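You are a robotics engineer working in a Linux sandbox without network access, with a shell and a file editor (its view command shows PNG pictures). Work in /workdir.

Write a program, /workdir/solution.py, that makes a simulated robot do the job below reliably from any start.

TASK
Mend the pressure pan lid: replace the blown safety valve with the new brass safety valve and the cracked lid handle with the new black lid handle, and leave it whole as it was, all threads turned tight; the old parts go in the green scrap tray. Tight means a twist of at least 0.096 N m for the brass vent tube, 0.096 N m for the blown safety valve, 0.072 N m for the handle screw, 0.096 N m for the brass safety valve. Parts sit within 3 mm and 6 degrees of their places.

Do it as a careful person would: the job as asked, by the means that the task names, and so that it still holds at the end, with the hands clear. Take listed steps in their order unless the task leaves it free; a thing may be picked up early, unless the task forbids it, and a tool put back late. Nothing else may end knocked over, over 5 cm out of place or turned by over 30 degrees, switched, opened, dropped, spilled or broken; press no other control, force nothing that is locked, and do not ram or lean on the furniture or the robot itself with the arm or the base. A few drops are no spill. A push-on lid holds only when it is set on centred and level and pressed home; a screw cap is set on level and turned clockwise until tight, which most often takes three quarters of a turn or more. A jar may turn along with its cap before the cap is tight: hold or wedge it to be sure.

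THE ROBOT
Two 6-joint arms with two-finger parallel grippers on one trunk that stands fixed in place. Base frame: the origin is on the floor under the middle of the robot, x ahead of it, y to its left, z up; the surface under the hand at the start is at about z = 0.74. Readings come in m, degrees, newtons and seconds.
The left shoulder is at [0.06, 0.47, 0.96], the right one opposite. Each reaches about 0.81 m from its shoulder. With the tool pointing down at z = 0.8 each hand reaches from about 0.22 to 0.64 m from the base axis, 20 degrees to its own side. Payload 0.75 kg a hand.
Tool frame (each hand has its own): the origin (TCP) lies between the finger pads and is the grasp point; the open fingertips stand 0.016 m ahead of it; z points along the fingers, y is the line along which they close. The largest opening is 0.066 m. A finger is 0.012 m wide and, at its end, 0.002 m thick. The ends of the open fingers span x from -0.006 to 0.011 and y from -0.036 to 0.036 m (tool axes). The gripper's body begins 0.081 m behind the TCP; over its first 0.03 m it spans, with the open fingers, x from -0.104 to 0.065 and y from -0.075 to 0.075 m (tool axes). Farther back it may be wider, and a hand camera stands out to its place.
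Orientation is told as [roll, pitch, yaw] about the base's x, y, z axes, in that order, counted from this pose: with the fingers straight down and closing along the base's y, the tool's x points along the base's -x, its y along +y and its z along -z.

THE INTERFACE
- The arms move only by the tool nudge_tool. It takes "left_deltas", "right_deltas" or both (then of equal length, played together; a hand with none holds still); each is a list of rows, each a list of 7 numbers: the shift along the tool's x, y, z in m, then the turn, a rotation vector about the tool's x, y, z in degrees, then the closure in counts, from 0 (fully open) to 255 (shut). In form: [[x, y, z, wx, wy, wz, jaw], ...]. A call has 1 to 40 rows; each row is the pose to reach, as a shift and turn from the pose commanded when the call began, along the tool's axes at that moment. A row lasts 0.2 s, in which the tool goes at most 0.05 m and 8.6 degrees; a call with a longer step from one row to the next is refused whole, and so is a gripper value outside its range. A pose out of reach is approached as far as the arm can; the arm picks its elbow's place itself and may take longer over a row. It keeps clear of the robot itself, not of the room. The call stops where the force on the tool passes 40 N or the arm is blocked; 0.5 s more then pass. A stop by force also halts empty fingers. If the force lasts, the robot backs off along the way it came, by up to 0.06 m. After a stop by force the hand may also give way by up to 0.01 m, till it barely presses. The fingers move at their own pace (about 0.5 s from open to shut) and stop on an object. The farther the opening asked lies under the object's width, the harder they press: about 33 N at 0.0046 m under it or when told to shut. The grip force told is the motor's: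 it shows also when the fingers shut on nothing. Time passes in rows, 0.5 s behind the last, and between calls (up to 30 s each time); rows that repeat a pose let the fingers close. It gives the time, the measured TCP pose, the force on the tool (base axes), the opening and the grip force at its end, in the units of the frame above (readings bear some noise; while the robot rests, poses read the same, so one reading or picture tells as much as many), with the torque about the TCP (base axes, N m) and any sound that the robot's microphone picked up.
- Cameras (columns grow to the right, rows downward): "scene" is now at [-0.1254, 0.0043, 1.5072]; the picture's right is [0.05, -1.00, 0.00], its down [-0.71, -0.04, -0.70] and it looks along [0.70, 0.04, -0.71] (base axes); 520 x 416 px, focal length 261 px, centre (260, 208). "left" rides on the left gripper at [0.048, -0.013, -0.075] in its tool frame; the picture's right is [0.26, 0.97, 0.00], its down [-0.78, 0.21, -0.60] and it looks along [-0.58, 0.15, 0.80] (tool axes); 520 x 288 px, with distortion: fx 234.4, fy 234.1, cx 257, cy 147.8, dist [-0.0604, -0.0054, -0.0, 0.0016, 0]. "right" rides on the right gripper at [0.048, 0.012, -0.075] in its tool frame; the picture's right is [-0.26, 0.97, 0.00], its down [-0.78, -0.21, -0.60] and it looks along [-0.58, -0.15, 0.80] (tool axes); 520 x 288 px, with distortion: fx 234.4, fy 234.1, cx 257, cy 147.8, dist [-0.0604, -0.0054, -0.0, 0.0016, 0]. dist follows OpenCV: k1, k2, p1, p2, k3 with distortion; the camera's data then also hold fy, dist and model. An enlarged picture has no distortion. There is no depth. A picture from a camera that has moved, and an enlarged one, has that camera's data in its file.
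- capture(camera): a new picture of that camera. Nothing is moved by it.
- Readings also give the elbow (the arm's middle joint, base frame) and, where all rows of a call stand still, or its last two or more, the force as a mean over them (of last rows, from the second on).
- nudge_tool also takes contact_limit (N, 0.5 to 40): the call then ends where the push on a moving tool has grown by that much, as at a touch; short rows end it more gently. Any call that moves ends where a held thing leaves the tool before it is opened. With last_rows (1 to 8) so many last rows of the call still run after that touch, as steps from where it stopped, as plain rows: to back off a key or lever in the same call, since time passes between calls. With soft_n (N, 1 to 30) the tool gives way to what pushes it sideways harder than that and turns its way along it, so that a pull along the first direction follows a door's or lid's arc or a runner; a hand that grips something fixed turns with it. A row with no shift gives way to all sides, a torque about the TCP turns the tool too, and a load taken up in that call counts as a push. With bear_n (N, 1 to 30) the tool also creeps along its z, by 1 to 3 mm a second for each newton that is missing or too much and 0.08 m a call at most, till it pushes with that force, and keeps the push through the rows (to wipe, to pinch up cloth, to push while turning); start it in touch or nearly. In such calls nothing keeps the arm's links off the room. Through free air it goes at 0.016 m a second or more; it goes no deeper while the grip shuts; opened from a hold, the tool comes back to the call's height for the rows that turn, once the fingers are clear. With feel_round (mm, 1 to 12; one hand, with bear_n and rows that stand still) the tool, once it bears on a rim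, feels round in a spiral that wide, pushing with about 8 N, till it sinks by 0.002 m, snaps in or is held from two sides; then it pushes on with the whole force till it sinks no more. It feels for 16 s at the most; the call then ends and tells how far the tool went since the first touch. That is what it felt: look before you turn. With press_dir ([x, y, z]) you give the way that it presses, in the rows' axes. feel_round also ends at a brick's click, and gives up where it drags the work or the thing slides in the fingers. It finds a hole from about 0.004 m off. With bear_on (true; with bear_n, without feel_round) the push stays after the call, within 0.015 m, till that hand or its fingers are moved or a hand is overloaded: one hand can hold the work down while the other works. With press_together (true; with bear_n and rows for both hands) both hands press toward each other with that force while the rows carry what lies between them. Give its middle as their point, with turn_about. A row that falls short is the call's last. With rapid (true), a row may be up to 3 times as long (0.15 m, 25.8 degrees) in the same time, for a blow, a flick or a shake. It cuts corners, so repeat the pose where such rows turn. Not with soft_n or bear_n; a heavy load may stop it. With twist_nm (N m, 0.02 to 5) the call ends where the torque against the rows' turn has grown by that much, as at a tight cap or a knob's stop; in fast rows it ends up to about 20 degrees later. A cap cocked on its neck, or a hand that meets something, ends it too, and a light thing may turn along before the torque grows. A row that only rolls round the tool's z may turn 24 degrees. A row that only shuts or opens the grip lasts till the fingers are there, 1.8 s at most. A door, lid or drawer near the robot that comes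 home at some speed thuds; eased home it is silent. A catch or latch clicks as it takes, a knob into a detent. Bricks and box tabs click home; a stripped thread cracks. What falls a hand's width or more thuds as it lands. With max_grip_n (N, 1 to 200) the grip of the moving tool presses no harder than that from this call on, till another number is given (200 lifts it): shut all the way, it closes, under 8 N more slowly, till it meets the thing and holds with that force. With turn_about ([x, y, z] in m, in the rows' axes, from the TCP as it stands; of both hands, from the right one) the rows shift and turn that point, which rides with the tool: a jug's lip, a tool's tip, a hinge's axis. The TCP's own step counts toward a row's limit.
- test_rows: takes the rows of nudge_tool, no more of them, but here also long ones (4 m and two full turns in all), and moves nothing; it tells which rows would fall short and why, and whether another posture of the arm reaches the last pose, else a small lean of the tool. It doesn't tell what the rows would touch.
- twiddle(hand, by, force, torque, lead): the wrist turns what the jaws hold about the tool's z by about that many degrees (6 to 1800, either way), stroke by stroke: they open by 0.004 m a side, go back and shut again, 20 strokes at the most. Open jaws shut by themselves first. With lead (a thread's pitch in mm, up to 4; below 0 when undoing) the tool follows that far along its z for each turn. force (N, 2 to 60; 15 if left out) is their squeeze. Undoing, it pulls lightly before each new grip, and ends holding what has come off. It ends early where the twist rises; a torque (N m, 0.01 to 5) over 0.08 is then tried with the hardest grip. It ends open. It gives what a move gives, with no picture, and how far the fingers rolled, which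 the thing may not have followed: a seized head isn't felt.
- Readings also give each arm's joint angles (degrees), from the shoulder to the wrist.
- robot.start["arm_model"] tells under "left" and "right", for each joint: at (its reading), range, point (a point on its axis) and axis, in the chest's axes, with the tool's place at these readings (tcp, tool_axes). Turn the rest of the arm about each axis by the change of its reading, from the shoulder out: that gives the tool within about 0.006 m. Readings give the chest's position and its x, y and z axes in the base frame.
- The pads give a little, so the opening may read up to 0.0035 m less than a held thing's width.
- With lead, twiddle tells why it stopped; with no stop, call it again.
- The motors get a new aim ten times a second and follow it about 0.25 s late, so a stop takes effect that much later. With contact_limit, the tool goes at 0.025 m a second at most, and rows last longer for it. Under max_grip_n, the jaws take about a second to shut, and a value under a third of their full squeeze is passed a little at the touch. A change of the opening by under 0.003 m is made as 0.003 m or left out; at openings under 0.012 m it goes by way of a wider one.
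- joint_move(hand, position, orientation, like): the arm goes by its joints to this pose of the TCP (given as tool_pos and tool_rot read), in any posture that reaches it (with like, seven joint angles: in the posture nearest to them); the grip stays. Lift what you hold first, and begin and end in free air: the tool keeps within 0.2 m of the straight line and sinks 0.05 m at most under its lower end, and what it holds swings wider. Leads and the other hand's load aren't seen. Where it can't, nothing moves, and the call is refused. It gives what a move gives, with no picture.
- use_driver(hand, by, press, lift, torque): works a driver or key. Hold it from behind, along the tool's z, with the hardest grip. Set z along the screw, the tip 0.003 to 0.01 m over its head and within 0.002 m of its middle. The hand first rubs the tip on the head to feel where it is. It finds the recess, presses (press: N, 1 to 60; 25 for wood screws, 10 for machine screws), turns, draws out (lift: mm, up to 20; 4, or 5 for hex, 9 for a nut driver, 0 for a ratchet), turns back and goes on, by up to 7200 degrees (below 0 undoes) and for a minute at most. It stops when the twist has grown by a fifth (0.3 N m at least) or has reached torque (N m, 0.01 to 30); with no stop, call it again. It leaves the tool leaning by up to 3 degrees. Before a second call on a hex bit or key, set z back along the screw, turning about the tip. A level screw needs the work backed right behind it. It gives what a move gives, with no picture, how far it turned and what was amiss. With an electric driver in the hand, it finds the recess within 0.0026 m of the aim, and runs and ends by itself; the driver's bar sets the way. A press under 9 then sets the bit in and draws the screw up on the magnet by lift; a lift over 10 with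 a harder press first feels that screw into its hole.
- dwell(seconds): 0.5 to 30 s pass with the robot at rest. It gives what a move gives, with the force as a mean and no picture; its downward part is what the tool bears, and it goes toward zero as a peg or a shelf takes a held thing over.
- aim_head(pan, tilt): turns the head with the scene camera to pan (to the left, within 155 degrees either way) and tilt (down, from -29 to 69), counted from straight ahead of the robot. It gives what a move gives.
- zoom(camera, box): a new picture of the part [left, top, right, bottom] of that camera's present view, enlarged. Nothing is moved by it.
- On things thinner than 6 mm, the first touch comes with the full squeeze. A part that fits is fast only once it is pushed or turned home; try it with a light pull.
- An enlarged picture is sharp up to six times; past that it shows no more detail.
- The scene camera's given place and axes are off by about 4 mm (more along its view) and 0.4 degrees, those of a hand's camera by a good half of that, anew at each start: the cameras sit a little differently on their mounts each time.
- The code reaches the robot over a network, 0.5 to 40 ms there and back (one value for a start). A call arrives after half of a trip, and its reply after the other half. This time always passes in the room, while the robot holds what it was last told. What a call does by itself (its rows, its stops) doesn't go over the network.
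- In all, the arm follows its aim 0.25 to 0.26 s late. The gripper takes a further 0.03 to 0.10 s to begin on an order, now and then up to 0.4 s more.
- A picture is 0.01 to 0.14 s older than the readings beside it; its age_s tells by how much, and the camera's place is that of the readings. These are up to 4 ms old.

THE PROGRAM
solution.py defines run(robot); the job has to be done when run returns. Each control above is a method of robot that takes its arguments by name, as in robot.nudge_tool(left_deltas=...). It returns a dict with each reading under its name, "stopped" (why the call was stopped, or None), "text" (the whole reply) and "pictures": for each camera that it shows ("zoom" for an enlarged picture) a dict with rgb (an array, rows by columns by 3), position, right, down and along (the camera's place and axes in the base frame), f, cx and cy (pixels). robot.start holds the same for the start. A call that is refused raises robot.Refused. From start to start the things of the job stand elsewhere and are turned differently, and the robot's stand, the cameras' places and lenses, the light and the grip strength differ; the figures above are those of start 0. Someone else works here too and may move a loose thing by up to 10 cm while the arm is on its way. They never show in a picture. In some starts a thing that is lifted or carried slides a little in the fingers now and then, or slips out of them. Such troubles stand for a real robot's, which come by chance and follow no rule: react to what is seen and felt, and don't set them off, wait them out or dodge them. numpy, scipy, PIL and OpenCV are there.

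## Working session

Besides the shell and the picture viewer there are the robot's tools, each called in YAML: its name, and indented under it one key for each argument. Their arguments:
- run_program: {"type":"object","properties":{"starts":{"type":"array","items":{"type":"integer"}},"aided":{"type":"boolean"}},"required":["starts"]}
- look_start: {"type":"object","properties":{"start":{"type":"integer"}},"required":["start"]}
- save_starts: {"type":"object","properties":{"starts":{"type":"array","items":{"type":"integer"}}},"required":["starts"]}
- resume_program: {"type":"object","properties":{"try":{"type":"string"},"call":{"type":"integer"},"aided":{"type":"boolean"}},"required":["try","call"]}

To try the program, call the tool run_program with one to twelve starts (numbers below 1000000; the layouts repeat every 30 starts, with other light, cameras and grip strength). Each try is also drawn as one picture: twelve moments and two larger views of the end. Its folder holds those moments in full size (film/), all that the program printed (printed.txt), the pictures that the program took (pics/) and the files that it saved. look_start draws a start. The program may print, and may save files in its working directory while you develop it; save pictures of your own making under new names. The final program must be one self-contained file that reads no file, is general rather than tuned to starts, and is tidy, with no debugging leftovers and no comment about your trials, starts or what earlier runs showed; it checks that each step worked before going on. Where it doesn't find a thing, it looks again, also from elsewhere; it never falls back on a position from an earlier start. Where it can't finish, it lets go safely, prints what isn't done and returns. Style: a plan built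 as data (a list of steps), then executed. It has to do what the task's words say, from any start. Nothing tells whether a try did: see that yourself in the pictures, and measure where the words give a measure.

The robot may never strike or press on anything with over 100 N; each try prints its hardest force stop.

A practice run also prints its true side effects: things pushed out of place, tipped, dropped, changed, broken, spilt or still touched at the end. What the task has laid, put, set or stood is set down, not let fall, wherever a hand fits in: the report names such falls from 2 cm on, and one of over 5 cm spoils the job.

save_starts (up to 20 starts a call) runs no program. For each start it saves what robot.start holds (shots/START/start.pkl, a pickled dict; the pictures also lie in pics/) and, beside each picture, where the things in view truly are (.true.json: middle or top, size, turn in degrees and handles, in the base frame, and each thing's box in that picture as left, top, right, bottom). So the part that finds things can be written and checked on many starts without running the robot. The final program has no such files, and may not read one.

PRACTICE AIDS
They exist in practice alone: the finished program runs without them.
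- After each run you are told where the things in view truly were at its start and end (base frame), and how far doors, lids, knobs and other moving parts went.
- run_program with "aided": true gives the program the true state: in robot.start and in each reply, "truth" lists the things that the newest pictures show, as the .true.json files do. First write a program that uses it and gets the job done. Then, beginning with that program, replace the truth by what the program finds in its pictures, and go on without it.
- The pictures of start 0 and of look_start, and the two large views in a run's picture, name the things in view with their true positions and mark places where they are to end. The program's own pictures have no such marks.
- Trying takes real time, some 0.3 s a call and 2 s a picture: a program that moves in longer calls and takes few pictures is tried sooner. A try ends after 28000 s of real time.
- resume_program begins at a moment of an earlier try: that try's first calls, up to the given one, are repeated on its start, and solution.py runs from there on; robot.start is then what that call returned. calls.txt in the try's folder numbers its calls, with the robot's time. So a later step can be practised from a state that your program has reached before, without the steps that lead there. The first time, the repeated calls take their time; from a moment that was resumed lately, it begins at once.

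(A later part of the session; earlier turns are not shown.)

```bash
cd /workdir; cat src/70_handling.py
```

```text
# ---------------------------------------------------------------- picking up and putting down

Choice = namedtuple("Choice", "cost grip opening seat")
Leg = namedtuple("Leg", "cost arm spot choice")
NO_WAY, HOPELESS, REGRIP = Choice(np.inf, None, None, None), 30.0, 6.0
SPIRAL = [(0, 0, 0)] * 4 + [(0.8 * MM * np.cos(a), 0.8 * MM * np.sin(a), 0) for a in np.arange(5) * 4 * np.pi / 5]


def leaning(up):
    """What it costs to lean the hand so far that the base's z lies along `up` in the tool's axes."""
    lean = np.degrees(np.arccos(np.clip(-up[..., 2], -1, 1)))
    sideways = np.degrees(np.arcsin(np.clip(up[..., 1], -1, 1)))
    return np.where(lean < 56, (lean / 22) ** 2 + (sideways / 9) ** 2, np.inf)


def crowding(arm, tool, width, solids, own, give=0.0):
    """What it costs to come down there, close or open the fingers on a thing and go up, and the opening to use.
    The fingers may brush the `solids` by so much as these `give`."""
    best, shut = (np.inf, None), carry(tool, hand_points(width + 2.5 * MM))

    def room(points):
        if clearance(own, points, MM, SWAY) < 0.2 * MM or clearance(solids, points, MM, SWAY, give) < 0.2 * MM:
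            return 0.0
        return min(clearance(solids, points + height * MM * UP, 6 * MM, SWAY, give) for height in (4, 11, 20, 35))

    least = room(shut)
    strain = np.inf if least < MM else max(arm.strain(tool), arm.strain(shift(0, 0, 0.05) @ tool) - 3)
    for side, extra in ((7 * MM, 0.0), (3 * MM, 1.0)):
        opening = max(width + 2 * side, 0.014)
        if strain + extra < best[0]:
            spare = min(room(carry(tool, hand_points(opening))), least)
            if spare > MM:
                best = min(best, (strain + extra + ((6 * MM - spare) / (2.5 * MM)) ** 2, opening), key=lambda b: b[0])
    return best


class Fitting:
    """A held thing on the way to its seat, from which heights are counted. `error` is how far the camera
    misjudges the thing's place in the fingers."""

    def __init__(self, arm, thing, spot, seat):
        self.arm, self.thing, self.spot, self.seat = arm, thing, spot, seat
        self.error = np.zeros(3)

    @property
    def foot(self):
        return carry(self.thing.seat, self.thing.kind.foot) - self.error

    @property
    def height(self):
        return self.arm.height(self.foot) - self.point(0.0)[2]

    def point(self, height):
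        return carry(self.spot.place(self.seat), self.thing.kind.foot) + height * UP

    def tool(self, height):
        return shift(0, 0, height) @ self.spot.place(self.seat) @ inv(self.thing.seat) @ pose(self.error)

    def holes(self):
        """How far aside the hole of each plate lies."""
        offs = [carry(plate.place, self.seat[:3, 3]) - self.spot.place(self.seat)[:3, 3] for plate in self.spot.plates]
        return np.array(offs or [np.zeros(3)]) * (1, 1, 0)

    def aim(self, height, aside=(0, 0, 0), within=0.35 * MM):
        self.arm.line_up(pose(aside) @ self.tool(height), self.foot, sinking=True, within=within)

    def sink(self, height, spare=0.0):
        return self.arm.sink(self.point(height)[2], self.foot, spare)

    def plumb(self, height):
        self.arm.plumb(self.point(height)[2], self.foot)

    def lift(self, height):
        for _ in range(3):
            if self.height < height - MM:
                self.plumb(height)

    def learn(self):
        """The thing stands on the hole's rim: what it seems higher or lower is an error along the line of sight."""
        ray, off = unit(self.foot - self.arm.mount[:3, 3]), self.height - self.spot.depth
        if (-1.0 if self.spot.plates else -2.5) * MM < off < 2.5 * MM:
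            self.error = self.error + 0.5 * off * ray / (self.arm.place[2, :3] @ ray)


class Hands(Finder):
    """Takes things from wherever they lie to wherever they are to go."""

    def choose(self, arm, thing, place, spot, memo=None, give=0.0):
        """The grip that suits best both to take a thing at a place and to put it at a spot."""
        memo, grips = {} if memo is None else memo, thing.kind.grips
        if "solids" not in memo:
            memo["solids"] = self.solids(thing), [part for part in self.whole(thing)[1] if part.blocks]
        solids, model = memo["solids"]

        def crowded(where, grip, give=0.0):
            key = arm, ((where @ grip.tool).round(4) + 0.0).tobytes(), grip.width, give
            if key not in memo:
                memo[key] = crowding(arm, where @ grip.tool, grip.width, solids, moved(model, where), give)
            return memo[key]

        places = np.array([place] + [spot.place(seat) for seat in spot.seats])
        leans = leaning(places[:, 2, :3] @ np.array([grip.tool[:3, :3] for grip in grips]))
        costs = np.array([[grip.cost] for grip in grips]) + leans[:, :1] + spot.fuss * leans[:, 1:]
        best = Choice(HOPELESS, None, None, None)
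        for index, k in zip(*np.unravel_index(np.argsort(costs, axis=None), costs.shape)):
            if costs[index, k] > best.cost - 0.3:
                break
            cost, opening = crowded(place, grips[index], give)
            if costs[index, k] + cost < best.cost - 0.3:
                cost += costs[index, k] + crowded(places[k + 1], grips[index])[0]
                best = min(best, Choice(cost, grips[index], opening, spot.seats[k]), key=cost_of)
        return best if best.grip else NO_WAY

    def choose_seat(self, arm, thing, spot):
        """The seat of a spot that suits best for a thing as it is held."""
        solids, options = self.solids(), []
        for seat in spot.seats:
            tool = spot.place(seat) @ inv(thing.seat)
            if leaning(tool[2, :3]) < HOPELESS:
                raised = shift(0, 0, 1.5 * MM + spot.depth / 4) @ tool
                cost, opening = crowding(arm, raised, arm.opening + 1.5 * MM, solids, [])
                cost += spot.fuss * leaning(tool[2, :3]) + gap(arm.place, tool)[1] / 180
                options.append(Choice(cost, None, opening, seat))
        return min((choice for choice in options if choice.cost < HOPELESS), key=cost_of, default=NO_WAY)

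    def approach(self, arm, thing, tool, opening, slacks=AT_REST):
        """Bring the open fingers round a thing, looking on the way. `tool` gives their newest goal."""
        top = carry(thing.place, thing.kind.points)
        top = top[np.linalg.norm((top - carry(tool(), TIP))[:, :2], axis=1) < 0.03, 2].max()
        over = top - carry(tool(), TIP)[2] + 6 * MM
        self.travel(arm, shift(0, 0, over + 0.025) @ tool(), opening)
        self.examine(arm, thing, slacks=slacks)
        arm.move(shift(0, 0, over + 2 * MM) @ tool(), pace=0.008)
        for attempt in range(4):
            arm.settle(shift(0, 0, over) @ tool())
            self.examine(arm, thing, slacks=slacks)
            if attempt > 1 or np.linalg.norm(arm.miss(tool(), TIP)[:2]) < 2.5 * MM:
                if self.descend(arm, tool()) < 3.5 * MM or attempt == 3:
                    return
                arm.plumb(carry(tool(), TIP)[2] + over)

    def descend(self, arm, goal):
        """Lower the fingers to a goal. Gives how far above it they stay."""
        level = carry(goal, TIP)[2]
        for spare in (3 * MM, 4 * MM):
            if arm.height() > level + spare:
                arm.line_up(goal, within=0.7 * MM)
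                arm.plumb(level + 2 * MM)
        arm.line_up(goal, sinking=True)
        return arm.sink(level)

    def seize(self, arm, thing, choice):
        self.approach(arm, thing, lambda: thing.place @ choice.grip.tool, choice.opening)
        if not -6 * MM < arm.grip(0.0) - choice.grip.width < 3 * MM or arm.opening < 0.5 * MM:
            thing.misses.append(thing.place)
            self.withdraw(arm, choice.opening)
            raise Lost(thing)

    def withdraw(self, arm, opening):
        arm.grip(opening)
        arm.plumb(arm.height() + 0.018)

    def grasp(self, arm, thing, choice):
        """Close the fingers on a part, which they draw to their middle."""
        self.seize(arm, thing, choice)
        line, thing.hints = arm.place[:3, 1], [(thing.holder, thing.seat)]
        off = carry(arm.place, (0, 0, 0.01)) - carry(thing.place @ choice.grip.tool, (0, 0, 0.01))
        thing.put(arm, pose(line * (line @ off)) @ thing.place)

    def take(self, arm, thing, choice):
        """Grip a thing and lift it. A screw or valve that takes the lid along is left for more undoing."""
        holder = thing.holder
        rooted = holder is self.lid and thing.post
        self.grasp(arm, thing, choice)
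        start = carry(arm.place, TIP)
        for heights in ((6, 11), (18, 25)) if rooted else ((24,),):
            for height in heights:
                arm.nudge(start + height * MM * UP)
            if rooted and self.lid_follows(arm, start, heights[-1] * MM):
                for height in (arm.height() - start[2]) * np.array([0.6, 0.25, 0.0]):
                    arm.nudge(start + (height + MM) * UP)
                arm.bear()
                thing.holder, thing.seat = thing.hints[0]
                thing.wound, holder.stray = max(thing.wound, 0.0) + 200, UNSURE
                self.withdraw(arm, choice.opening)
                raise Trouble(f"the {thing.name} is not free yet")
        thing.wound = 0.0
        if holder:
            holder.stray = NUDGED
        self.check_hold(arm, thing)

    def lid_follows(self, arm, start, height):
        """Whether the lid has come up with a part that was gripped at a point and was to rise by a height.
        Its weight keeps the hand far below that."""
        lid, rise = self.lid, carry(arm.place, TIP) - start
        views, (riders, model) = arm.views(start, 0.10), self.whole(lid)
        others, about = self.hiders(arm, start, lid, *riders), carry(inv(lid.place), start)
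        tipped = lid.place @ twist(np.r_[0, 0, 0, 0, -np.degrees(rise[2] / (about[0] + LID_RADIUS * MM)), 0], about)
        still = find(views, model, lid.place, doubts((2 * MM, 2 * MM, MM), 1.0), about, others)
        lifted = find(views, model, pose(rise) @ tipped, doubts(MM + 0.07 * rise[2], 1.2), about, others)
        if rise[2] < height - 11 * MM:
            return lifted.score > still.score - 0.15
        return lifted.score > max(still.score + 0.05, FAIR) and carry(lifted.place, about)[2] > start[2] + 0.6 * rise[2]

    def check_hold(self, arm, thing, views=None):
        """See how a thing sits in the fingers."""
        if arm.opening < 0.5 * MM:
            raise Trouble(f"the {thing.name} has slipped out of the fingers")
        slacks = BY_ITS_HEAD if thing.kind is SCREWS else IN_HAND
        if not self.refit(arm, views or arm.views(thing.focus, thing.kind.spans[-1]), thing, slacks):
            raise Trouble(f"the {thing.name} has shifted in the fingers")

    def lookout(self, arm, thing, above, target):
        """A pose near `above` from which a held thing hides little of its target."""
        marks = target + MM * np.array([(x, y, 0.5) for x in range(-16, 17, 8) for y in range(-16, 17, 8)])
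        points, solids, options = self.outline(arm), self.solids(), []
        ahead, aside = np.cross(above[:3, 1], -UP), above[:3, 1] * (1, 1, 0)
        for x, y in product((0, -0.022), (0, -0.035, 0.035)):
            tool = pose(x * ahead + y * aside) @ above
            arm.lens.camera = tool @ arm.mount
            shown = arm.lens.inside(arm.lens.project(marks), 12) & ~hidden(
                arm.lens.eye, marks, [(hand(arm.opening), tool), (thing.kind.model, tool @ thing.seat)], MM)
            if clearance(solids, carry(tool, points), 0.01) > 8 * MM:
                options.append((shown.mean() - np.hypot(x, y) * 4 - 0.05 * arm.strain(tool), tool))
        return max(options, key=lambda option: option[0], default=(0, above))[1]

    def compare(self, arm, thing, base, target):
        """See a held thing and the place where it is to go in the same pictures."""
        views = arm.views(carry(thing.place, thing.kind.foot), *thing.kind.spans)
        self.sight(arm, views, base, target)
        self.check_hold(arm, thing, views[::-1])

    def check_spot(self, arm, base, point):
        """See that a tray or the lid is still at its place, and that the new handle has not been moved on its tray."""
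        views, handle = arm.views(point, 0.16, 0.06), self.plates[0]
        if not self.sight(arm, views, base, point):
            raise Lost(base)
        if base is self.tray is handle.holder and gone(views[0], handle, self.hiders(arm, handle.focus, handle)):
            raise Lost(handle)

    def put(self, arm, thing, spot, choice):
        """Set a held thing down, or into its hole, and let go."""
        way, base, depth = Fitting(arm, thing, spot, choice.seat), spot.holder, spot.depth
        thing.hints = [(base, choice.seat)] + thing.hints[-1:]
        self.travel(arm, self.lookout(arm, thing, way.tool(depth + 0.035), way.point(depth)))
        if base:
            self.check_spot(arm, base, way.point(depth))
        self.check_hold(arm, thing)
        self.travel(arm, way.tool(depth + 0.022))
        arm.move(way.tool(depth + 7 * MM), pace=0.006)
        if depth:
            self.plug(way)
        else:
            self.hover(way, looks=3 * (base is self.lid))
            way.aim(0.0, within=MM)
            way.sink(-0.7 * MM)
            if base is self.lid:
                self.trim(arm, thing)
        off = way.point(0.0) - carry(thing.place, thing.kind.foot)
        self.release(arm, thing, base, off if depth else off * UP, choice.opening)

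    def hover(self, way, looks=3):
        """Bring a held thing close over its place."""
        arm, height = way.arm, way.spot.depth + 3.5 * MM
        arm.settle(way.tool(height), way.foot)
        for _ in range(looks):
            self.compare(arm, way.thing, way.spot.holder, way.point(way.spot.depth))
            if np.abs(arm.miss(way.tool(height), way.foot) / ([2 * MM] * 3 + [2.5] * 3)).max() < 1:
                return
            arm.settle(way.tool(height), way.foot)

    def plug(self, way):
        """Peck at a hole till a held thing is in it. Give up where something else is in the way or shifts."""
        depth, start, misses = way.spot.depth, way.point(0.0), 0
        for nudge in SPIRAL:
            self.hover(way)
            holes = way.holes()
            if np.linalg.norm(holes[0] - holes[-1]) > 2.2 * MM or np.linalg.norm(way.point(0.0) - start) > 0.014:
                break
            if self.peck(way, holes.mean(0) + nudge):
                if not way.spot.plates or self.find_stud(way):
                    return
                misses += 1
                way.lift(depth - 2 * MM)
            if way.height > depth + 3.5 * MM or misses == 2:
                break
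            way.lift(depth + 4 * MM)
            if way.spot.plates:
                self.examine(way.arm, way.spot.plates[-1])
        raise Trouble(f"the {way.thing.name} does not go into its place")

    def peck(self, way, aside):
        """Try once to lower a held thing into its hole, or through the plates. Tells whether that worked."""
        depth = way.spot.depth
        way.aim(depth - (MM if way.spot.plates else 0), aside)
        if way.sink(depth - 3.2 * MM) > 1.6 * MM:
            self.compare(way.arm, way.thing, way.spot.holder, way.point(depth))
            way.learn()
            return False
        if way.spot.plates:
            way.aim(depth - 4.5 * MM, way.holes()[0])
            return way.sink(depth - 5.7 * MM) < 2 * MM
        if depth > 5.2 * MM:
            way.plumb(MM)
        return way.sink(0.0, spare=MM) < max(2 * MM, depth / 3)

    def find_stud(self, way):
        """Under the plates, peck on till a screw's tip has dropped into its stud. Tells whether it may be let go.
        Pressed on the stud's rim it could jump, so one that keeps missing is in the end dropped from just above."""
        way.plumb(STUD_THREAD + 1.5 * MM)
        for nudge in SPIRAL[2:6]:
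            way.aim(STUD_THREAD, nudge)
            if way.sink(-0.5 * MM) < 1.7 * MM:
                return True
            way.lift(STUD_THREAD + 2.5 * MM)
        way.thing.tries += 1
        return way.thing.tries > 3

    def release(self, arm, thing, base, off, opening):
        """Let go of a thing, which then lies `off` from where it was held, and see that it does."""
        arm.bear(2)
        thing.put(base, pose(off) @ thing.place if base else thing.kind.settled(thing.place))
        self.withdraw(arm, opening)
        if base:
            base.stray = NUDGED
        self.examine(arm, thing)

    def trim(self, arm, thing):
        """Slide a held part that rests on the lid till it is seen to be in its place."""
        for _ in range(4):
            arm.bear()
            self.compare(arm, thing, self.lid, carry(self.lid.place, thing.kind.foot))
            goal, foot = self.lid.place @ inv(thing.seat), carry(thing.seat, thing.kind.foot)
            if np.abs(arm.miss(goal, foot)[[0, 1, 5]] / (0.6 * MM, 0.6 * MM, 1.2)).max() < 1:
                return
            arm.line_up(goal, foot)

    def straighten(self, arm, thing):
        """Push a part that lies askew on the lid into its place."""
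        choice = self.choose(arm, thing, thing.place, Spot(self.lid, [np.eye(4)]))
        if choice is NO_WAY:
            raise Trouble(f"the fingers have no room at the {thing.name}")
        self.grasp(arm, thing, choice)
        self.trim(arm, thing)
        self.release(arm, thing, self.lid, np.zeros(3), choice.opening)

    def set_down(self, arm, thing):
        """Free a hand: where the thing lies best, or else on the table just as it is held."""
        arm.bear()
        with suppress(Trouble):
            arm.plumb(arm.height() + 0.012)
            self.check_hold(arm, thing)
            stops = self.stopovers(thing, [arm], Spot(self.lid, [np.eye(4)]))
            legs = [Leg(choice.cost + REGRIP * (not stop.depth), arm, stop, choice)
                    for stop in stops for choice in [self.choose_seat(arm, thing, stop)] if choice is not NO_WAY]
            for leg in sorted(legs, key=cost_of)[:2]:
                with suppress(Trouble):
                    if thing.holder is arm:
                        self.put(arm, thing, leg.spot, leg.choice)
        if thing.holder is arm and arm.grip(0.0) > 0.5 * MM:
            with suppress(Trouble):
                seat = self.free_seats(thing, None, thing.kind.rests[0], [arm], [0], 0.07)[0]
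                way = carry(seat - thing.place, thing.kind.middle)
                lowest = carry(arm.place, self.outline(arm))[:, 2].min()
                self.travel(arm, shift(*way[:2], TABLE + 0.025 - lowest) @ arm.place)
            for level in np.arange(arm.height(), TABLE + 2 * MM, -4 * MM):
                if arm.sink(level) > 3.5 * MM:
                    break
            arm.bear()
            arm.grip(arm.opening + 0.012)
            thing.hints = [(None, thing.place)]
        if thing.holder is arm:
            thing.put(None, thing.place)
            thing.lost = True

    def stopovers(self, thing, arms, spot):
        """Spots to take a new grip at, first those where a thing lies most nearly as it has to end.
        The rack serves only while it is known to be clear."""
        wanted, kind, clear = spot.place(spot.seats[0])[2, :3], thing.kind, not (self.tray.lost or self.plates[0].lost)
        stops = [self.rack(thing)] if kind.thread and spot.holder is self.lid and clear else []
        rests = [kind.nearest_rest(thing.place)] if kind is HANDLES else kind.rests + kind.slants
        for rest in sorted(rests, key=lambda rest: angle_between(rest[2, :3], wanted)):
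            headings = (0, 30) if kind.thread and abs(rest[2, 2]) > 0.99 else range(0, 360, 45)
            seats = self.free_seats(thing, None, rest, arms, headings, 0.07, 6 if kind is HANDLES else 3)
            stops += [Spot(None, [seat @ spin(angle) for angle in kind.spins]) for seat in seats]
        return stops

    def rack(self, thing):
        """The first hole of the rack that is free and takes a screw or valve."""
        holes = RACK_HOLES[2:] if thing.kind is VALVES else RACK_HOLES[1::-1]
        others = [other.focus for other in self.known(thing)
                  if other.kind.thread and other.holder not in self.arms]
        x = max((x * MM for x, _ in holes),
                key=lambda x: min([0.012] + [np.linalg.norm(carry(self.tray.place, (x, 0, 0.02)) - p) for p in others]))
        depth = min(-thing.kind.foot[2], (RACK_TOP - 4) * MM)
        height = RACK_TOP * MM - depth - thing.kind.foot[2]
        return Spot(self.tray, [flat(x, 0, height, heading) for heading in range(0, 360, 30)], depth)

    def next_leg(self, thing, arm, spot, give=0.0):
        """Which hand takes a thing where next, on the easiest way to a spot that `arm` is to put it at.
        Where the thing lies too close to others, the fingers have to squeeze in."""
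        memo = {}

        def first_leg(stop, onward):
            if thing.holder in self.arms:
                choices = {thing.holder: self.choose_seat(thing.holder, thing, stop)}
            else:
                choices = {one: self.choose(one, thing, thing.place, stop, memo, give)
                           for one in self.arms if one.distance(thing.focus) < 0.72}
            options = [Leg(choice.cost + onward, one, stop, choice)
                       for one, choice in choices.items() if one is arm or stop is not spot]
            return min(options, key=cost_of, default=Leg(np.inf, arm, stop, NO_WAY))

        best, goals = first_leg(spot, 0.0), {spot: 0.0}
        stops = self.stopovers(thing, {arm, self.nearest_arm(thing.focus)}, spot) if best.cost > 1.5 * REGRIP else []
        for legs in (1, 2, 3):
            reached = {}
            for stop in stops:
                if best.cost < (2 * legs - 0.5) * REGRIP:
                    return best
                place = stop.place(stop.seats[0]) if stop.holder else thing.kind.settled(stop.seats[0])
                onward = REGRIP + min([self.choose(arm, thing, place, goal, memo).cost + rest
                                       for goal, rest in goals.items()], default=np.inf)
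                if onward < best.cost:
                    best = min(best, first_leg(stop, onward), key=cost_of)
                    reached[stop] = onward
            goals = dict(sorted(reached.items(), key=lambda item: item[1])[:8])
            stops = [stop for stop in stops if stop not in reached]
        if best.cost == np.inf and thing.holder in self.arms:
            best = min((first_leg(stop, 0.0) for stop in self.stopovers(thing, [thing.holder], spot)), key=cost_of)
        if best.cost < np.inf:
            return best
        if thing.holder not in self.arms:
            if give < 4 * MM:
                return self.next_leg(thing, arm, spot, give + 1.5 * MM)
            standing = thing.kind.thread and thing.holder and thing.seat[2, 2] > 0.97
            thing.lost, thing.hints = True, [(thing.holder, thing.seat)] if standing else []
            thing.misses.append(thing.place)
        raise Trouble(f"no hand finds a way to take the {thing.name} there")

    def bring(self, thing, arm, spot):
        """Take a thing to a spot, with stops to turn it or to change hands where that is needed."""
        for _ in range(5):
            leg = None
            if thing.holder not in self.arms:
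                viewer = self.nearest_arm(thing.focus, arm)
                if gap(viewer.place, pose(thing.focus))[0] > 0.06 or thing.viewer is not viewer:
                    self.visit(viewer, thing)
                leg = self.next_leg(thing, arm, spot)
                if leg.arm is not viewer:
                    self.visit(leg.arm, thing)
                self.take(leg.arm, thing, leg.choice)
                leg = leg._replace(choice=self.choose_seat(leg.arm, thing, leg.spot))
            if not leg or leg.choice is NO_WAY:
                leg = self.next_leg(thing, arm, spot)
            self.put(leg.arm, thing, leg.spot, leg.choice)
            if leg.spot is spot:
                return
        raise Trouble(f"the {thing.name} could not be turned the right way up")

    def plan_roll(self, arm, thing, place, memo):
        """The best way to turn a handle that lies on its back or side about its length, on the spot."""
        best, solids = NO_WAY, self.solids(thing)
        for slant in thing.kind.slants:
            seat = spin(yaw_of(place) - yaw_of(slant)) @ slant
            seat = pose(carry(place - seat, HEEL * MM) * (1, 1, 0) + (TABLE + 4 * MM) * UP) @ seat
            if (seat[2, 2] > place[2, 2] and 65 < angle_between(seat[2, :3], place[2, :3]) < 88
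                    and clearance(solids, carry(seat, thing.kind.points), 4 * MM) > 3 * MM):
                choice = self.choose(arm, thing, place, Spot(None, [seat]), memo)
                if choice.cost < best.cost and arm.can_pass(place @ choice.grip.tool, seat @ choice.grip.tool):
                    best = choice
        return best

    def roll_over(self, arm, thing, choice):
        """Turn a handle by its heel. The hand backs out along the fingers, as the handle comes to lie over them."""
        self.grasp(arm, thing, choice)
        goal = choice.seat @ inv(thing.seat)
        arm.plumb(arm.height() + 0.01)
        arm.move(shift(0, 0, 8 * MM) @ goal, pace=0.006, turn_pace=4.0)
        arm.settle(shift(0, 0, 4 * MM) @ goal)
        arm.sink(carry(goal, TIP)[2])
        arm.grip(choice.opening)
        thing.put(None, thing.kind.settled(thing.place))
        arm.move(arm.place @ shift(0, 0, -0.05), pace=0.006)
        self.visit(arm, thing)

    def stand_up(self, arm, thing):
        """Bring a handle that has fallen over back on its heel, where the table has room for that."""
        kind = thing.kind
        for _ in range(6):
            rest, memo = kind.nearest_rest(thing.place), {}
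            if rest is kind.rests[0]:
                return
            level = thing.holder is None and angle_between(rest[2, :3], thing.place[2, :3]) < 10
            here = self.plan_roll(arm, thing, thing.place, memo) if level else NO_WAY
            seats = self.free_seats(thing, None, rest, [arm], range(0, 360, 30), 0.04, 6) if here.cost > 15 else []
            costs = [self.plan_roll(arm, thing, seat, memo).cost for seat in seats]
            least = min(costs, default=np.inf)
            if here.cost < least + 5:
                self.roll_over(arm, thing, here)
            elif least < np.inf:
                self.bring(thing, arm, Spot(None, [seat for seat, cost in zip(seats, costs) if cost < least + 2]))
            else:
                break
        raise Trouble(f"the {thing.name} could not be stood up")

    def drag_lid(self, goal):
        """Slide the lid along the table."""
        arm, lid = self.left, self.lid
        choice = self.choose(arm, lid, lid.place, Spot(None, [goal]))
        if choice is NO_WAY:
            raise Trouble("the lid is out of reach")
        self.seize(arm, lid, choice)
        hold = inv(arm.place) @ lid.place
        try:
            arm.move(shift(0, 0, MM) @ goal @ inv(hold), pace=0.006, turn_pace=1.5)
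            arm.bear()
        finally:
            there = arm.place @ hold
            lid.seat = pose(carry(there, lid.kind.focus) * (1, 1, 0) + TABLE * UP) @ spin(yaw_of(there)) @ pose(
                -lid.kind.focus * (1, 1, 0))
            lid.stray = (3 * MM, 3.0)
            self.withdraw(arm, choice.opening)
        self.examine(arm, lid)

    def can_slide(self, goal):
        """Whether the lid has room to slide to a place."""
        shadow = np.vstack([samples(LID[:1], 0.02), samples(HANDLE[4:5], 0.02)]) * (1, 1, 0) + 9 * MM * UP
        grip, solids, rooms = samples(HANDLE[2:4], 0.02) * (1, 1, 0) + 0.03 * UP, self.solids(self.lid), []
        for share in np.linspace(0, 1, 5):
            low, high = (carry(between(self.lid.place, goal, share), points) for points in (shadow, grip))
            rooms.append(min(self.room(low, solids).min(), self.room(high, solids).min(), self.brink(low).min()))
        return min(rooms) > min(0.018, rooms[0] - 2 * MM)
```

```bash
cd /workdir; cat src/80_job.py src/90_plan.py
```

```text
# ---------------------------------------------------------------- the steps of the job

FACE = MM * np.stack([*np.meshgrid(*[np.linspace(-3.2, 3.2, 64)] * 2), np.full((64, 64), 4.0)], -1)


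def face_disc(radius):
    return np.repeat(np.linalg.norm(FACE[..., :2], axis=-1, keepdims=True) < radius, 3, -1).astype(np.float32)


def face_of(view, head):
    """The fine detail in the top of a screw's head, as if seen from straight above."""
    tone, disc = tone_of(view.read(view.smooth, view.project(carry(head, FACE)))), face_disc(2.6 * MM)
    return tone - cv2.GaussianBlur(tone * disc, (0, 0), 2.5) / (cv2.GaussianBlur(disc, (0, 0), 2.5) + 1e-6)


def sameness(before, after):
    """Near 1 where the cross in a screw's head has not turned between two looks."""
    disc = face_disc(2.5 * MM)
    return cv2.matchTemplate(before, after[5:-5, 5:-5], cv2.TM_CCORR_NORMED, mask=disc[5:-5, 5:-5]).max()


class Job(Hands):
    """Each step first sees what is left of it to do, so that it can be tried again."""

    def survey(self):
        for arm in self.arms:
            if not arm.calibrated:
                arm.calibrate()
        for base in self.bases:
            if base.seat is None:
                self.locate(base)
        self.map_table()
        self.visit(self.left, self.tray)
        if self.things["new valve"] not in self.known():
            self.search(self.things["new valve"])

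    def empty_hands(self):
        for arm in self.arms:
            thing = self.held(arm)
            if thing:
                self.set_down(arm, thing)
            if arm.height() < TABLE + 0.1:
                arm.bear()
                self.withdraw(arm, max(arm.opening + 6 * MM, 0.014) if arm.jaw == SHUT else None)

    def recover(self):
        """After a setback: free the hands, and find what has gone astray."""
        for arm in self.arms:
            arm.shunned += [arm.place] if arm.height() < TABLE + 0.1 else []
        self.empty_hands()
        for base in self.bases:
            if base.lost:
                self.regain(base)
        riders, guard = self.whole(self.lid)[0], self.plates[-1]
        if guard in riders and sum(thing.kind is SCREWS for thing in riders) < 2:
            self.visit(self.left, guard)
        for thing in sorted(self.things.values(), key=attrgetter("kind.size"), reverse=True):
            if thing.lost:
                self.search(thing)
        if self.home is not None and self.beyond(self.lid.place) > 0.035:
            self.pull_in()

    def regain(self, base):
        """Find a tray or the lid anew, and then each loose part on it by itself."""
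        loose = [thing for thing in self.whole(base)[0] if thing.wound <= 0]
        self.locate(base)
        for thing in loose:
            thing.seen, thing.lost, thing.hints = False, True, [(base, thing.seat)]

    def beyond(self, place):
        """How far the lid's threads lie too far out for an upright left hand, with the lid at a place."""
        return max(self.left.distance(carry(place, post.seat[:3, 3])) for post in (OUTER, VENT)) - 0.52

    def pull_in(self):
        """Slide the lid to where the left hand can stand upright over its screws."""
        arm, lid = self.left, self.lid
        self.visit(arm, lid)
        self.home = lid.place if self.home is None else self.home

        def cost(place):
            far = self.right.distance(carry(place, (0.175, 0, 0))) - 0.58
            return (gap(place, lid.place)[0] / 0.1 + (gap(place, lid.place)[1] / 30) ** 2
                    + (max(self.beyond(place), 0) / 0.01) ** 2 + (max(far, 0) / 0.04) ** 2)

        if self.beyond(lid.place) > 0.018:
            options = [shift(x * MM, y * MM) @ lid.place @ spin(turned)
                       for x, y, turned in product(range(-160, 21, 10), range(-60, 161, 10), range(-24, 25, 8))]
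            self.drag_lid(next(place for place in sorted(options, key=cost) if self.can_slide(place)))
            if self.beyond(lid.place) > 0.035:
                raise Trouble("the lid is still too far away")

    def put_back(self):
        """Slide the lid to where it stood."""
        distance, angle = gap(self.lid.place, self.home)
        if (distance > 0.015 or angle > 8) and self.can_slide(self.home):
            self.drag_lid(self.home)

    def store(self, part, side, tray):
        """Set a part down in a tray, the same way up as it is."""
        arm, tray, kind = getattr(self, side), self.things[tray], part.kind
        if any(self.under(point) is not tray for point in carry(part.place, kind.body)):
            self.undo(part)
            rests = [rest for rest in kind.rests if abs(rest[2, 2] - part.place[2, 2]) < 0.55]
            seats = [seat for rest in rests for seat in self.free_seats(part, tray, rest, [arm])]
            self.bring(part, arm, Spot(tray, [seat @ spin(angle) for seat in seats for angle in kind.spins]))

    def shelve(self, part):
        """Stand a screw in the rack. The new handle goes on the table first if it lies in the way there."""
        if part.holder is not self.tray or part.seat[2, 2] < 0.95:
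            self.undo(part)
            rack, handle = self.rack(part), self.plates[0]
            hole = carry(rack.place(rack.seats[0]), [part.kind.foot])
            if self.room(hole, moved(handle.kind.model, handle.place))[0] < 0.03:
                rest = handle.kind.nearest_rest(handle.place)
                seats = self.free_seats(handle, None, rest, [self.left], margin=0.07, places=6)
                self.bring(handle, self.left, Spot(None, seats))
            self.bring(part, self.left, rack)

    def mount(self, part):
        """Put the handle on the lid's studs, or the guard on the handle. What lies over it has to come off first."""
        handle, guard = self.plates
        screws = [thing for thing in self.known() if thing.kind is SCREWS and thing.holder is self.lid]
        if part is guard:
            self.mount(handle)
        for attempt in range(4):
            if self.misfit(part) < (1.3 + 0.3 * attempt if part is guard else 3.0) * MM:
                return
            if part is guard and self.misfit(part) < 9 * MM:
                self.straighten(self.left, part)
            else:
                for screw in screws:
                    self.shelve(screw)
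                if part is handle and guard.holder is self.lid:
                    self.store(guard, "left", "repair tray")
                if part is handle:
                    self.stand_up(self.left, handle)
                self.bring(part, self.left, Spot(self.lid, [np.eye(4)], 0.0 if part is guard else STUDS))
            self.examine(self.left, self.lid, part.focus)
        raise Trouble(f"the {part.name} does not sit in its place")

    def stands(self, part, within=3 * MM):
        """Whether a screw or valve is in its hole."""
        if not part.post or part.holder is not self.lid:
            return False
        length = part.kind.thread.length
        return (np.linalg.norm((part.seat - part.post.seat)[:2, 3]) < within and part.seat[2, 2] > 0.97
                and part.rise < length + min(0.6 * (-part.kind.foot[2] - length), 3.5 * MM))

    def insert(self, part):
        """Stand a screw or valve straight in its hole, on the start of its thread."""
        thread, plates = part.kind.thread, self.plates if part.kind is SCREWS else []
        seats = [shift(0, 0, thread.length) @ part.post.seat @ spin(heading) for heading in range(0, 360, 30)]
        for _ in range(4):
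            if self.stands(part, 3 * MM if part.wound > 0 else min(0.9 + 0.25 * part.tries, 3) * MM):
                return
            if plates:
                self.mount(plates[-1])
            self.bring(part, self.left, Spot(self.lid, seats, -part.kind.foot[2] - thread.length, plates))
            part.tries += 1
        raise Trouble(f"the {part.name} does not stand in its hole")

    # ------------------------------------------------------------ turning

    def engage(self, part, sign):
        """Have the open fingers round a screw or valve. Gives the roll at which to grip it for a stroke.
        A screw's head is so flat that the fingertips have to rest on the guard while it is near its seat."""
        arm, post, thread = self.left, part.post, part.kind.thread
        slacks = [((0.6 * MM, 0.6 * MM, 1.5 * MM), (2, 2, 13 if thread.period else 0.1))]
        wide, rested = thread.opening + 7 * MM, 0.0

        def hover():
            return np.clip(0.8 * (part.rise - 1.6 * MM) if sign > 0 else 0.6 * (part.rise - 0.7 * MM), 0, 2.4 * MM)

        def tool():
            return self.lid.place @ pose((part.seat - post.seat)[:3, 3] * (1, 1, 0) + hover() * UP) @ post.tool

        if np.greater(gap(arm.place, tool()), (8 * MM, 15)).any():
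            self.approach(arm, part, tool, wide, slacks)
        for attempt in range(7):
            resting = not thread.period and hover() < 0.3 * MM
            if resting:
                if abs(arm.told[2, 3] - rested) > 0.25 * MM:
                    arm.sink(carry(tool(), TIP)[2] - 1.2 * MM, again=attempt > 0)
                arm.bear(post.rest)
                rested = arm.told[2, 3]
            view = self.examine(arm, part, slacks=slacks)[-1]
            miss = arm.miss(tool(), TIP)
            aside = np.linalg.norm(miss[:2])
            high = abs(miss[2]) > thread.leeway * (1.5 if resting else 1.1) + 0.1 * MM * attempt
            if aside < thread.leeway * (1 + 0.15 * attempt) and not high and abs(miss[5]) < 3:
                break
            if aside > 3 * MM or high and resting:
                arm.grip(wide)
                arm.plumb(carry(tool(), TIP)[2] + 4 * MM)
                arm.settle(shift(0, 0, 3 * MM) @ tool())
                self.descend(arm, tool())
            elif high:
                arm.plumb(carry(tool(), TIP)[2])
            arm.line_up(tool(), within=0.45 * thread.leeway)
        else:
            raise Trouble(f"the fingers do not get round the {part.name}")
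        arm.set_jaw(thread.opening)
        if thread.period:
            start = -0.4 * sign * post.half
            return start + wrap(yaw_of(arm.place) - yaw_of(part.place) - start, thread.period)
        part.face = face_of(view, pose(part.place[:3, 3], self.lid.place[:3, :3]))
        return -sign * post.half

    def wind(self, part, degrees):
        """Note that a part has been turned clockwise by so much."""
        thread = part.kind.thread
        rise = np.clip(part.rise - degrees / 360 * thread.pitch, 0, thread.length)
        part.seat = shift(0, 0, rise) @ part.post.seat @ spin(yaw_of(part.seat) - degrees)
        part.wound += degrees
        self.lid.stray = NUDGED

    def grips_it(self, part):
        return -2.6 * MM < self.left.opening - part.kind.thread.width < 3 * MM

    def let_go(self, part):
        """Open the fingers and roll back to the middle of the stroke."""
        self.left.grip(part.kind.thread.opening)
        self.left.roll(wrap(yaw_of(self.left.place) - yaw_of(self.lid.place @ part.post.tool)))

    def spin_to(self, part, sign, goal):
        """Turn a part that runs easily till `wound` has come to a goal. The part's height keeps that count honest.
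        Tells whether it got there."""
        arm, half, thread, idle = self.left, part.post.half, part.kind.thread, 0.0
        for _ in range(int(abs(goal - part.wound) / (10 * half)) + 4):
            if sign * (goal - part.wound) <= 0 or sign > 0 and idle > 600 and part.rise > thread.length - MM:
                break
            start = self.engage(part, sign)
            if (part.rise if sign > 0 else thread.length - part.rise) > 1.3 * MM:
                seen = 360 * (thread.length - part.rise + sign * 0.8 * MM) / thread.pitch
                idle += max(part.wound - seen, 0.0)
                part.wound = sign * min(sign * part.wound, sign * seen)
            rolled = 0.0
            for _ in range(2):
                count = int(np.clip(np.ceil(sign * (goal - part.wound) / (2 * half)), 1, 4 if thread.period else 5))
                starts = [start] + [-sign * half] * (count - 1)
                stopped = arm.strokes([angle - rolled for angle in starts], sign * half - rolled)
                sound = not stopped and self.grips_it(part)
                if sound or sign > 0:
                    self.wind(part, sum(sign * half - angle for angle in starts))
                if not sound or sign * (goal - part.wound) <= 0:
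                    break
                start, rolled = -sign * half, sign * half
            self.let_go(part)
        return sign * (goal - part.wound) <= 0

    def wrench(self, part, sign, needed):
        """Slow strokes with the lid pressed down: clockwise till so many have met the part's seat, the other way
        till so many have turned it. At its seat a valve stops the wrist or takes the lid along, and a screw
        stays behind in the fingers."""
        arm, post, thread = self.left, part.post, part.kind.thread
        start, count, limit = self.engage(part, sign), 0, dict(twist_nm=thread.twist) if sign > 0 else {}
        for stroke in range(int(700 / post.half)):
            heading, before, touching = yaw_of(self.lid.place), part.face, arm.touching
            arm.roll(start)
            arm.grip(0.0)
            sound, stopped, rolled = self.grips_it(part), None, 0.0
            if sound:
                arm.bear(thread.press + (min(stroke, 6) if sign < 0 else 0))
                rolled = yaw_of(arm.place)
                stopped = arm.roll(sign * post.half - start, pace=5.0, **limit)
                sound, rolled = self.grips_it(part), wrap(rolled - yaw_of(arm.place))
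                self.wind(part, rolled)
                arm.bear(post.rest if touching else 0)
            self.let_go(part)
            self.lid.stray = (2 * MM, 0.5 * post.half)
            start = self.engage(part, sign)
            if thread.period:
                turned = rolled - wrap(heading - yaw_of(self.lid.place))
                stuck = stopped or abs(rolled - turned) > 8
            else:
                stuck = sameness(before, part.face) > 0.39
                turned = 0.0 if stuck else rolled
            part.wound += turned - rolled
            if sound:
                count = count + 1 if bool(stuck) == (sign > 0) else max(count - 2, 0)
            if count == needed:
                return
        raise Trouble(f"the {part.name} does not {'get tight' if sign > 0 else 'come loose'}")

    def undo(self, part, goal=None):
        """Unscrew a part till so many degrees of its thread are left, or else till it stands loose in its hole."""
        if not self.stands(part):
            return
        goal = goal or -0.1 * part.full - 220
        if part.wound > part.full - 270:
            self.wrench(part, -1, 1 if part.kind.thread.period else 2)
        if part.wound > goal:
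            if not self.spin_to(part, -1, goal):
                raise Trouble(f"the {part.name} does not come out")
            self.withdraw(self.left, part.kind.thread.opening)

    def run_down(self, part, goal=None):
        """Screw a part in by so many degrees, or else till about its seat. One that doesn't catch its thread
        has to come out again."""
        self.insert(part)
        if not self.spin_to(part, 1, goal or part.full + (-130 if part.kind.thread.period else 130)):
            if part.rise > part.kind.thread.length - MM:
                self.shelve(part)
            raise Trouble(f"the {part.name} does not go in")

    def tighten(self, part):
        """Turn a part on till it is tight on its seat. One that sticks before its seat has to come out again."""
        self.run_down(part)
        self.wrench(part, 1, 2 if part.kind.thread.period else 4)
        if part.rise > 2 * MM:
            self.shelve(part)
            raise Trouble(f"the {part.name} stuck before its seat")
        part.seat, part.wound = part.post.seat @ spin(yaw_of(part.seat)), part.full
        self.withdraw(self.left, part.kind.thread.opening)

    def askew(self, plate):
        """Whether the handle or the guard lies off its place by more than is safe."""
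        distance, angle = gap(plate.seat @ pose(plate.kind.middle), pose(plate.kind.middle))
        return max(distance / (2.1 * MM), angle / 3.4) > 1 + 0.15 * plate.tries

    def clamp(self, part):
        """Tighten a screw on the handle and the guard. Where they turn askew, ease it and set them straight."""
        while True:
            self.tighten(part)
            self.examine(self.left, self.lid, part.focus)
            plates = list(filter(self.askew, self.plates))
            if not plates:
                return
            self.wrench(part, -1, 3)
            self.withdraw(self.left, part.kind.thread.opening)
            for plate in plates:
                plate.tries += 1
                self.straighten(self.left, plate)


# ---------------------------------------------------------------- the plan

Step = namedtuple("Step", "text skill part details", defaults=(None, ()))
PLAN = [
    Step("find the things", Job.survey),
    Step("pull the lid within reach", Job.pull_in),
    Step("undo most of the outer screw", Job.undo, "outer screw", (100,)),
    Step("undo the inner screw", Job.undo, "inner screw"),
    Step("stand the inner screw in the rack", Job.shelve, "inner screw"),
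    Step("undo the rest of the outer screw", Job.undo, "outer screw"),
    Step("stand the outer screw in the rack", Job.shelve, "outer screw"),
    Step("lay the guard in the repair tray", Job.store, "guard", ("left", "repair tray")),
    Step("lay the cracked handle in the scrap tray", Job.store, "cracked handle", ("right", "scrap tray")),
    Step("undo the blown valve", Job.undo, "blown valve"),
    Step("put the blown valve in the scrap tray", Job.store, "blown valve", ("right", "scrap tray")),
    Step("stand the new valve in its hole", Job.insert, "new valve"),
    Step("screw the new valve in", Job.run_down, "new valve"),
    Step("tighten the new valve", Job.tighten, "new valve"),
    Step("put the new handle on", Job.mount, "new handle"),
    Step("put the guard on", Job.mount, "guard"),
    Step("stand the inner screw in its hole", Job.insert, "inner screw"),
    Step("stand the outer screw in its hole", Job.insert, "outer screw"),
    Step("start the outer screw on its thread", Job.run_down, "outer screw", (750,)),
    Step("screw the inner screw in", Job.run_down, "inner screw"),
    Step("tighten the inner screw", Job.clamp, "inner screw"),
    Step("screw the outer screw in", Job.run_down, "outer screw"),
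    Step("tighten the outer screw", Job.tighten, "outer screw"),
    Step("slide the lid back", Job.put_back),
]
TRIES, PATIENCE = 6, 6000


def execute(job, plan):
    """Work through the steps, each with several tries while the seconds of patience last. Gives those left."""
    left, setbacks, shaken = list(plan), Counter(), False
    while left:
        step = left[0]
        try:
            if shaken:
                job.recover()
            step.skill(job, *([job.things[step.part]] if step.part else []), *step.details)
            left, shaken = left[1:], False
        except Exception as trouble:
            print(f"Setback in '{step.text}': {trouble}")
            setbacks[step.text] += 1
            shaken = True
            if setbacks[step.text] == TRIES or job.link.now["t"] > PATIENCE:
                break
    return left


def leave(job):
    """Let go of everything and take the hands away."""
    with suppress(Exception):
        job.empty_hands()
    for arm in job.arms:
        with suppress(Exception):
            job.park(arm)


def run(robot):
    job = Job(robot)
    left = execute(job, PLAN)
    leave(job)
    print("Not done: " + "; ".join(step.text for step in left) if left else "The lid is mended.")
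```

```bash
cd /workdir; cat mk.sh exp/watch.py exp/opt.py exp/loop.py; ls exp tools; cat tools/mockdev.py; cat /tmp/w/hs3.py
```

```text
#!/bin/bash
cat src/*.py exp/dev.py "$@" > solution.py; python3 -c "import ast;ast.parse(open('solution.py').read())"
python3 tools/dups.py

# ---- finder logging and drop tests
_locate=Finder.locate
def _lc(s,b):
    FITS.clear(); _locate(s,b); P('located',b.name,b.seat[:3,3]*1e3,'y%.1f'%yaw_of(b.seat),np.round(np.array(FITS)*100),true_of(b))
Finder.locate=_lc
logged(Finder,'map_table',lambda s,o,n:('edges',(s.edges*1e3).round().tolist()))
logged(Finder,'guesses',lambda s,o,n,view,thing,postures,middle,half:('  guesses',view.id,middle[:2]*1e3,' '.join('%.2f@%d,%d'%(a,*(p[:2]*1e3)) for a,p in sorted(o,key=lambda g:-g[0])[:3])))
_ident=Finder.identify
def _id(s,t,point):
    LOOKS.append(dict(n=N(),f='identify',state=state(s),thing=t.name,point=point)); FITS.clear(); ok=_ident(s,t,point)
    P(' identify',t.name,point*1e3,'%.2f'%ok.score,*((carry(ok.place,t.kind.middle)*1e3,'t%d'%angle_between(ok.place[:3,2],UP)) if ok.score else ()),'TRUE',[(np.round(np.array(v['centre'])*1e3).tolist(),v['tilt']) for v in TRUTH.get(TRUE_NAME[t.name],(0,[]))[1]]); return ok
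Finder.identify=_id
_search=Finder.search
def _se(s,t):
    P('SEARCH',t.name,[ (np.round(np.array(v['centre'])*1e3).tolist(),v['tilt']) for v in TRUTH.get(TRUE_NAME[t.name],(0,[]))[1]]); _search(s,t); P('FOUND',t.name,ref(t.holder),carry(t.place,t.kind.middle)*1e3,'t%d'%angle_between(t.place[:3,2],UP))
Finder.search=_se
logged(Fitting,'learn',lambda s,o,n:('  learnt',s.error*1e3,'height %.1f'%(s.height*1e3)))
logged(Fitting,'sink',lambda s,o,n,height,spare=0.0:('  sunk to %.1f'%(s.height*1e3),'aside',(carry(s.arm.place,s.foot)-s.point(0))[:2]*1e3,'holes',(s.holes()[:,:2]*1e3).round(1).tolist()))
logged(Hands,'plug',lambda s,o,n,way:('  PLUGGED',way.thing.name,n,'%.1f'%(way.height*1e3)))
logged(Finder,'is_at',lambda s,o,n,thing,holder,seat:('  is_at',thing.name,ref(holder),o))
logged(Arm,'meets_body',lambda s,o,n,joints:('    meets_body',o))
STOP_AT[0]=None; MAX_SETBACKS[0]=10; DEADLINE[0]=8800

# ---- fault injection: let carried things go, several times
STOP_AT[0]=17; MAX_SETBACKS[0]=18; DEADLINE[0]=1e9 if 'MOCK' in globals() else 5700
def extra(job):
    rng=np.random.default_rng(int(abs(np.sum(job.link.robot.start['left_tool_pos']))*1e5))
    plan=[('guard',7,0.05,0.45)]+[('guard',7,0.3,0.9)]*int(rng.random()<0.4)+[('cracked handle',8,0.0,0.9)]*int(rng.random()<0.8)
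    plan+=[('blown valve',10,0.0,0.9)]*int(rng.random()<0.25)+[('new valve',11,0.6,1.0)]*int(rng.random()<0.35)+[('new handle',14,0.1,1.0)]*int(rng.random()<0.7)+[('guard',15,0.2,1.0)]
    print('inject',[p[:2] for p in plan]); put=Hands.put
    def dropping(s,arm,thing,spot,c):
        step=max(k for k in STATES if isinstance(k,int)); mine=[p for p in plan if p[:2]==(thing.name,step)]
        if mine and spot.holder:
            plan.remove(mine[0]); share=rng.uniform(*mine[0][2:])
            thing.hints=[(spot.holder,c.seat)]+thing.hints[-1:]
            goal=Fitting(arm,thing,spot,c.seat).tool(spot.depth+0.035); end=arm.posture(goal)
            mid=arm.chain.forward(arm.joints+arm.offsets+share*(end-arm.joints)); mid[2,3]=max(goal[2,3],arm.place[2,3])
            if rng.random()<0.3:
                tilted=mid@pose(rot=turn((rng.uniform(-25,25),rng.uniform(-20,20),0)))
                if arm.strain(shift(0,0,0.03)@tilted)<5: mid=tilted
            while clearance(s.solids(),carry(mid,s.outline(arm)),0.018)<0.018: mid[2,3]+=0.004
            s.travel(arm,mid); arm.grip(arm.opening+0.02); arm.grip(0.0); P('INJECTED: dropped',thing.name,'share %.2f'%share,'lean',lean(mid),thing.focus*1e3)
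            raise Trouble('the held thing left the tool (injected)')
        put(s,arm,thing,spot,c)
    Hands.put=dropping
exp:
blob.py
dev.py
drop.py
e1.py
inject.py
loop.py
opt.py
stand.py
tight.py
truth.py
watch.py
zone.py

tools:
base.py
bundle.py
calls.py
draw.py
dups.py
layouts.py
lg.sh
lint.py
m5.pkl
mock.py
mockdev.py
mocklib.py
mont.py
rec.py
rp.py
"""The mock with the dev wrappers on top, through run(), to catch crashes in dev code."""
import os,sys; os.makedirs('/tmp/md',exist_ok=True); os.chdir('/tmp/md')
src=open('/workdir/tools/mock.py').read().split("_seize=Hands.seize")[0]; exec(src)
class FV: id=0; camera=np.eye(4)
Arm.views=lambda s,point,*spans:[FV()]*len(spans)
_mz=Hands.seize
def seize(s,arm,thing,c): WIDTH[arm.side]=c.grip.width-0.0013; _mz(s,arm,thing,c)
Hands.seize=seize
_me=Job.engage
def eng(s,part,sign): WIDTH['left']=0.017 if part.kind is VALVES else 0.0077; return _me(s,part,sign)
Job.engage=eng
ONCE=[False,True]; MOCK=1
Job.lid_follows=lambda s,arm,start,h: bool(ONCE) and ONCE.pop(0)
for f in ('dev','watch','opt',*sys.argv[2:]): exec(compile(open(f'/workdir/exp/{f}.py').read(),f,'exec'))
LAST[0]=(1,1,0)
_ji=Job.__init__
class Hold(list):
    def __getattr__(s,k): return getattr(s[0],k)
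JOB=Hold([None])
n=int(sys.argv[1]); LAY=layout(n); run(Robot(n))
import sys; sys.path.insert(0,'tools')
from rp import *
QUIET[0]=True
R=Run('041_start101'); J=R.job
l=[l for l in R.looks if l['f']=='refit' and l['n']<=1196 and 'after' in l][-1]
restore(J,l['after'],True)
h=J.things['new handle']; K=h.kind; arm=J.left
print('edges',J.edges.round(2),'lid',J.lid.place[:2,3],'tray',J.tray.place[:2,3],'scrap',J.scrap.place[:2,3],'h',carry(h.place,K.middle),yaw_of(h.place),h.place[2,:3])
goal=Spot(J.lid,[np.eye(4)],STUDS); t=time.time()
stops=J.stopovers(h,{arm},goal); print(len(stops),'%.1fs'%(time.time()-t),flush=True)
memo={}
for s in stops[:int(sys.argv[1])]:
    t=time.time(); seat=s.seats[0]
    a=J.choose(arm,h,K.settled(seat),goal,memo).cost; t1=time.time()
    b=[J.choose(one,h,h.place,s,memo).cost for one in J.arms]
    print((carry(seat,K.middle)[:2]*1e3).round(),'yaw %d'%yaw_of(seat),(seat[2,:3]*10).round(),'onward %.1f'%a,'first',np.round(b,1),'%.1f %.1fs'%(t1-t,time.time()-t1),flush=True)
```

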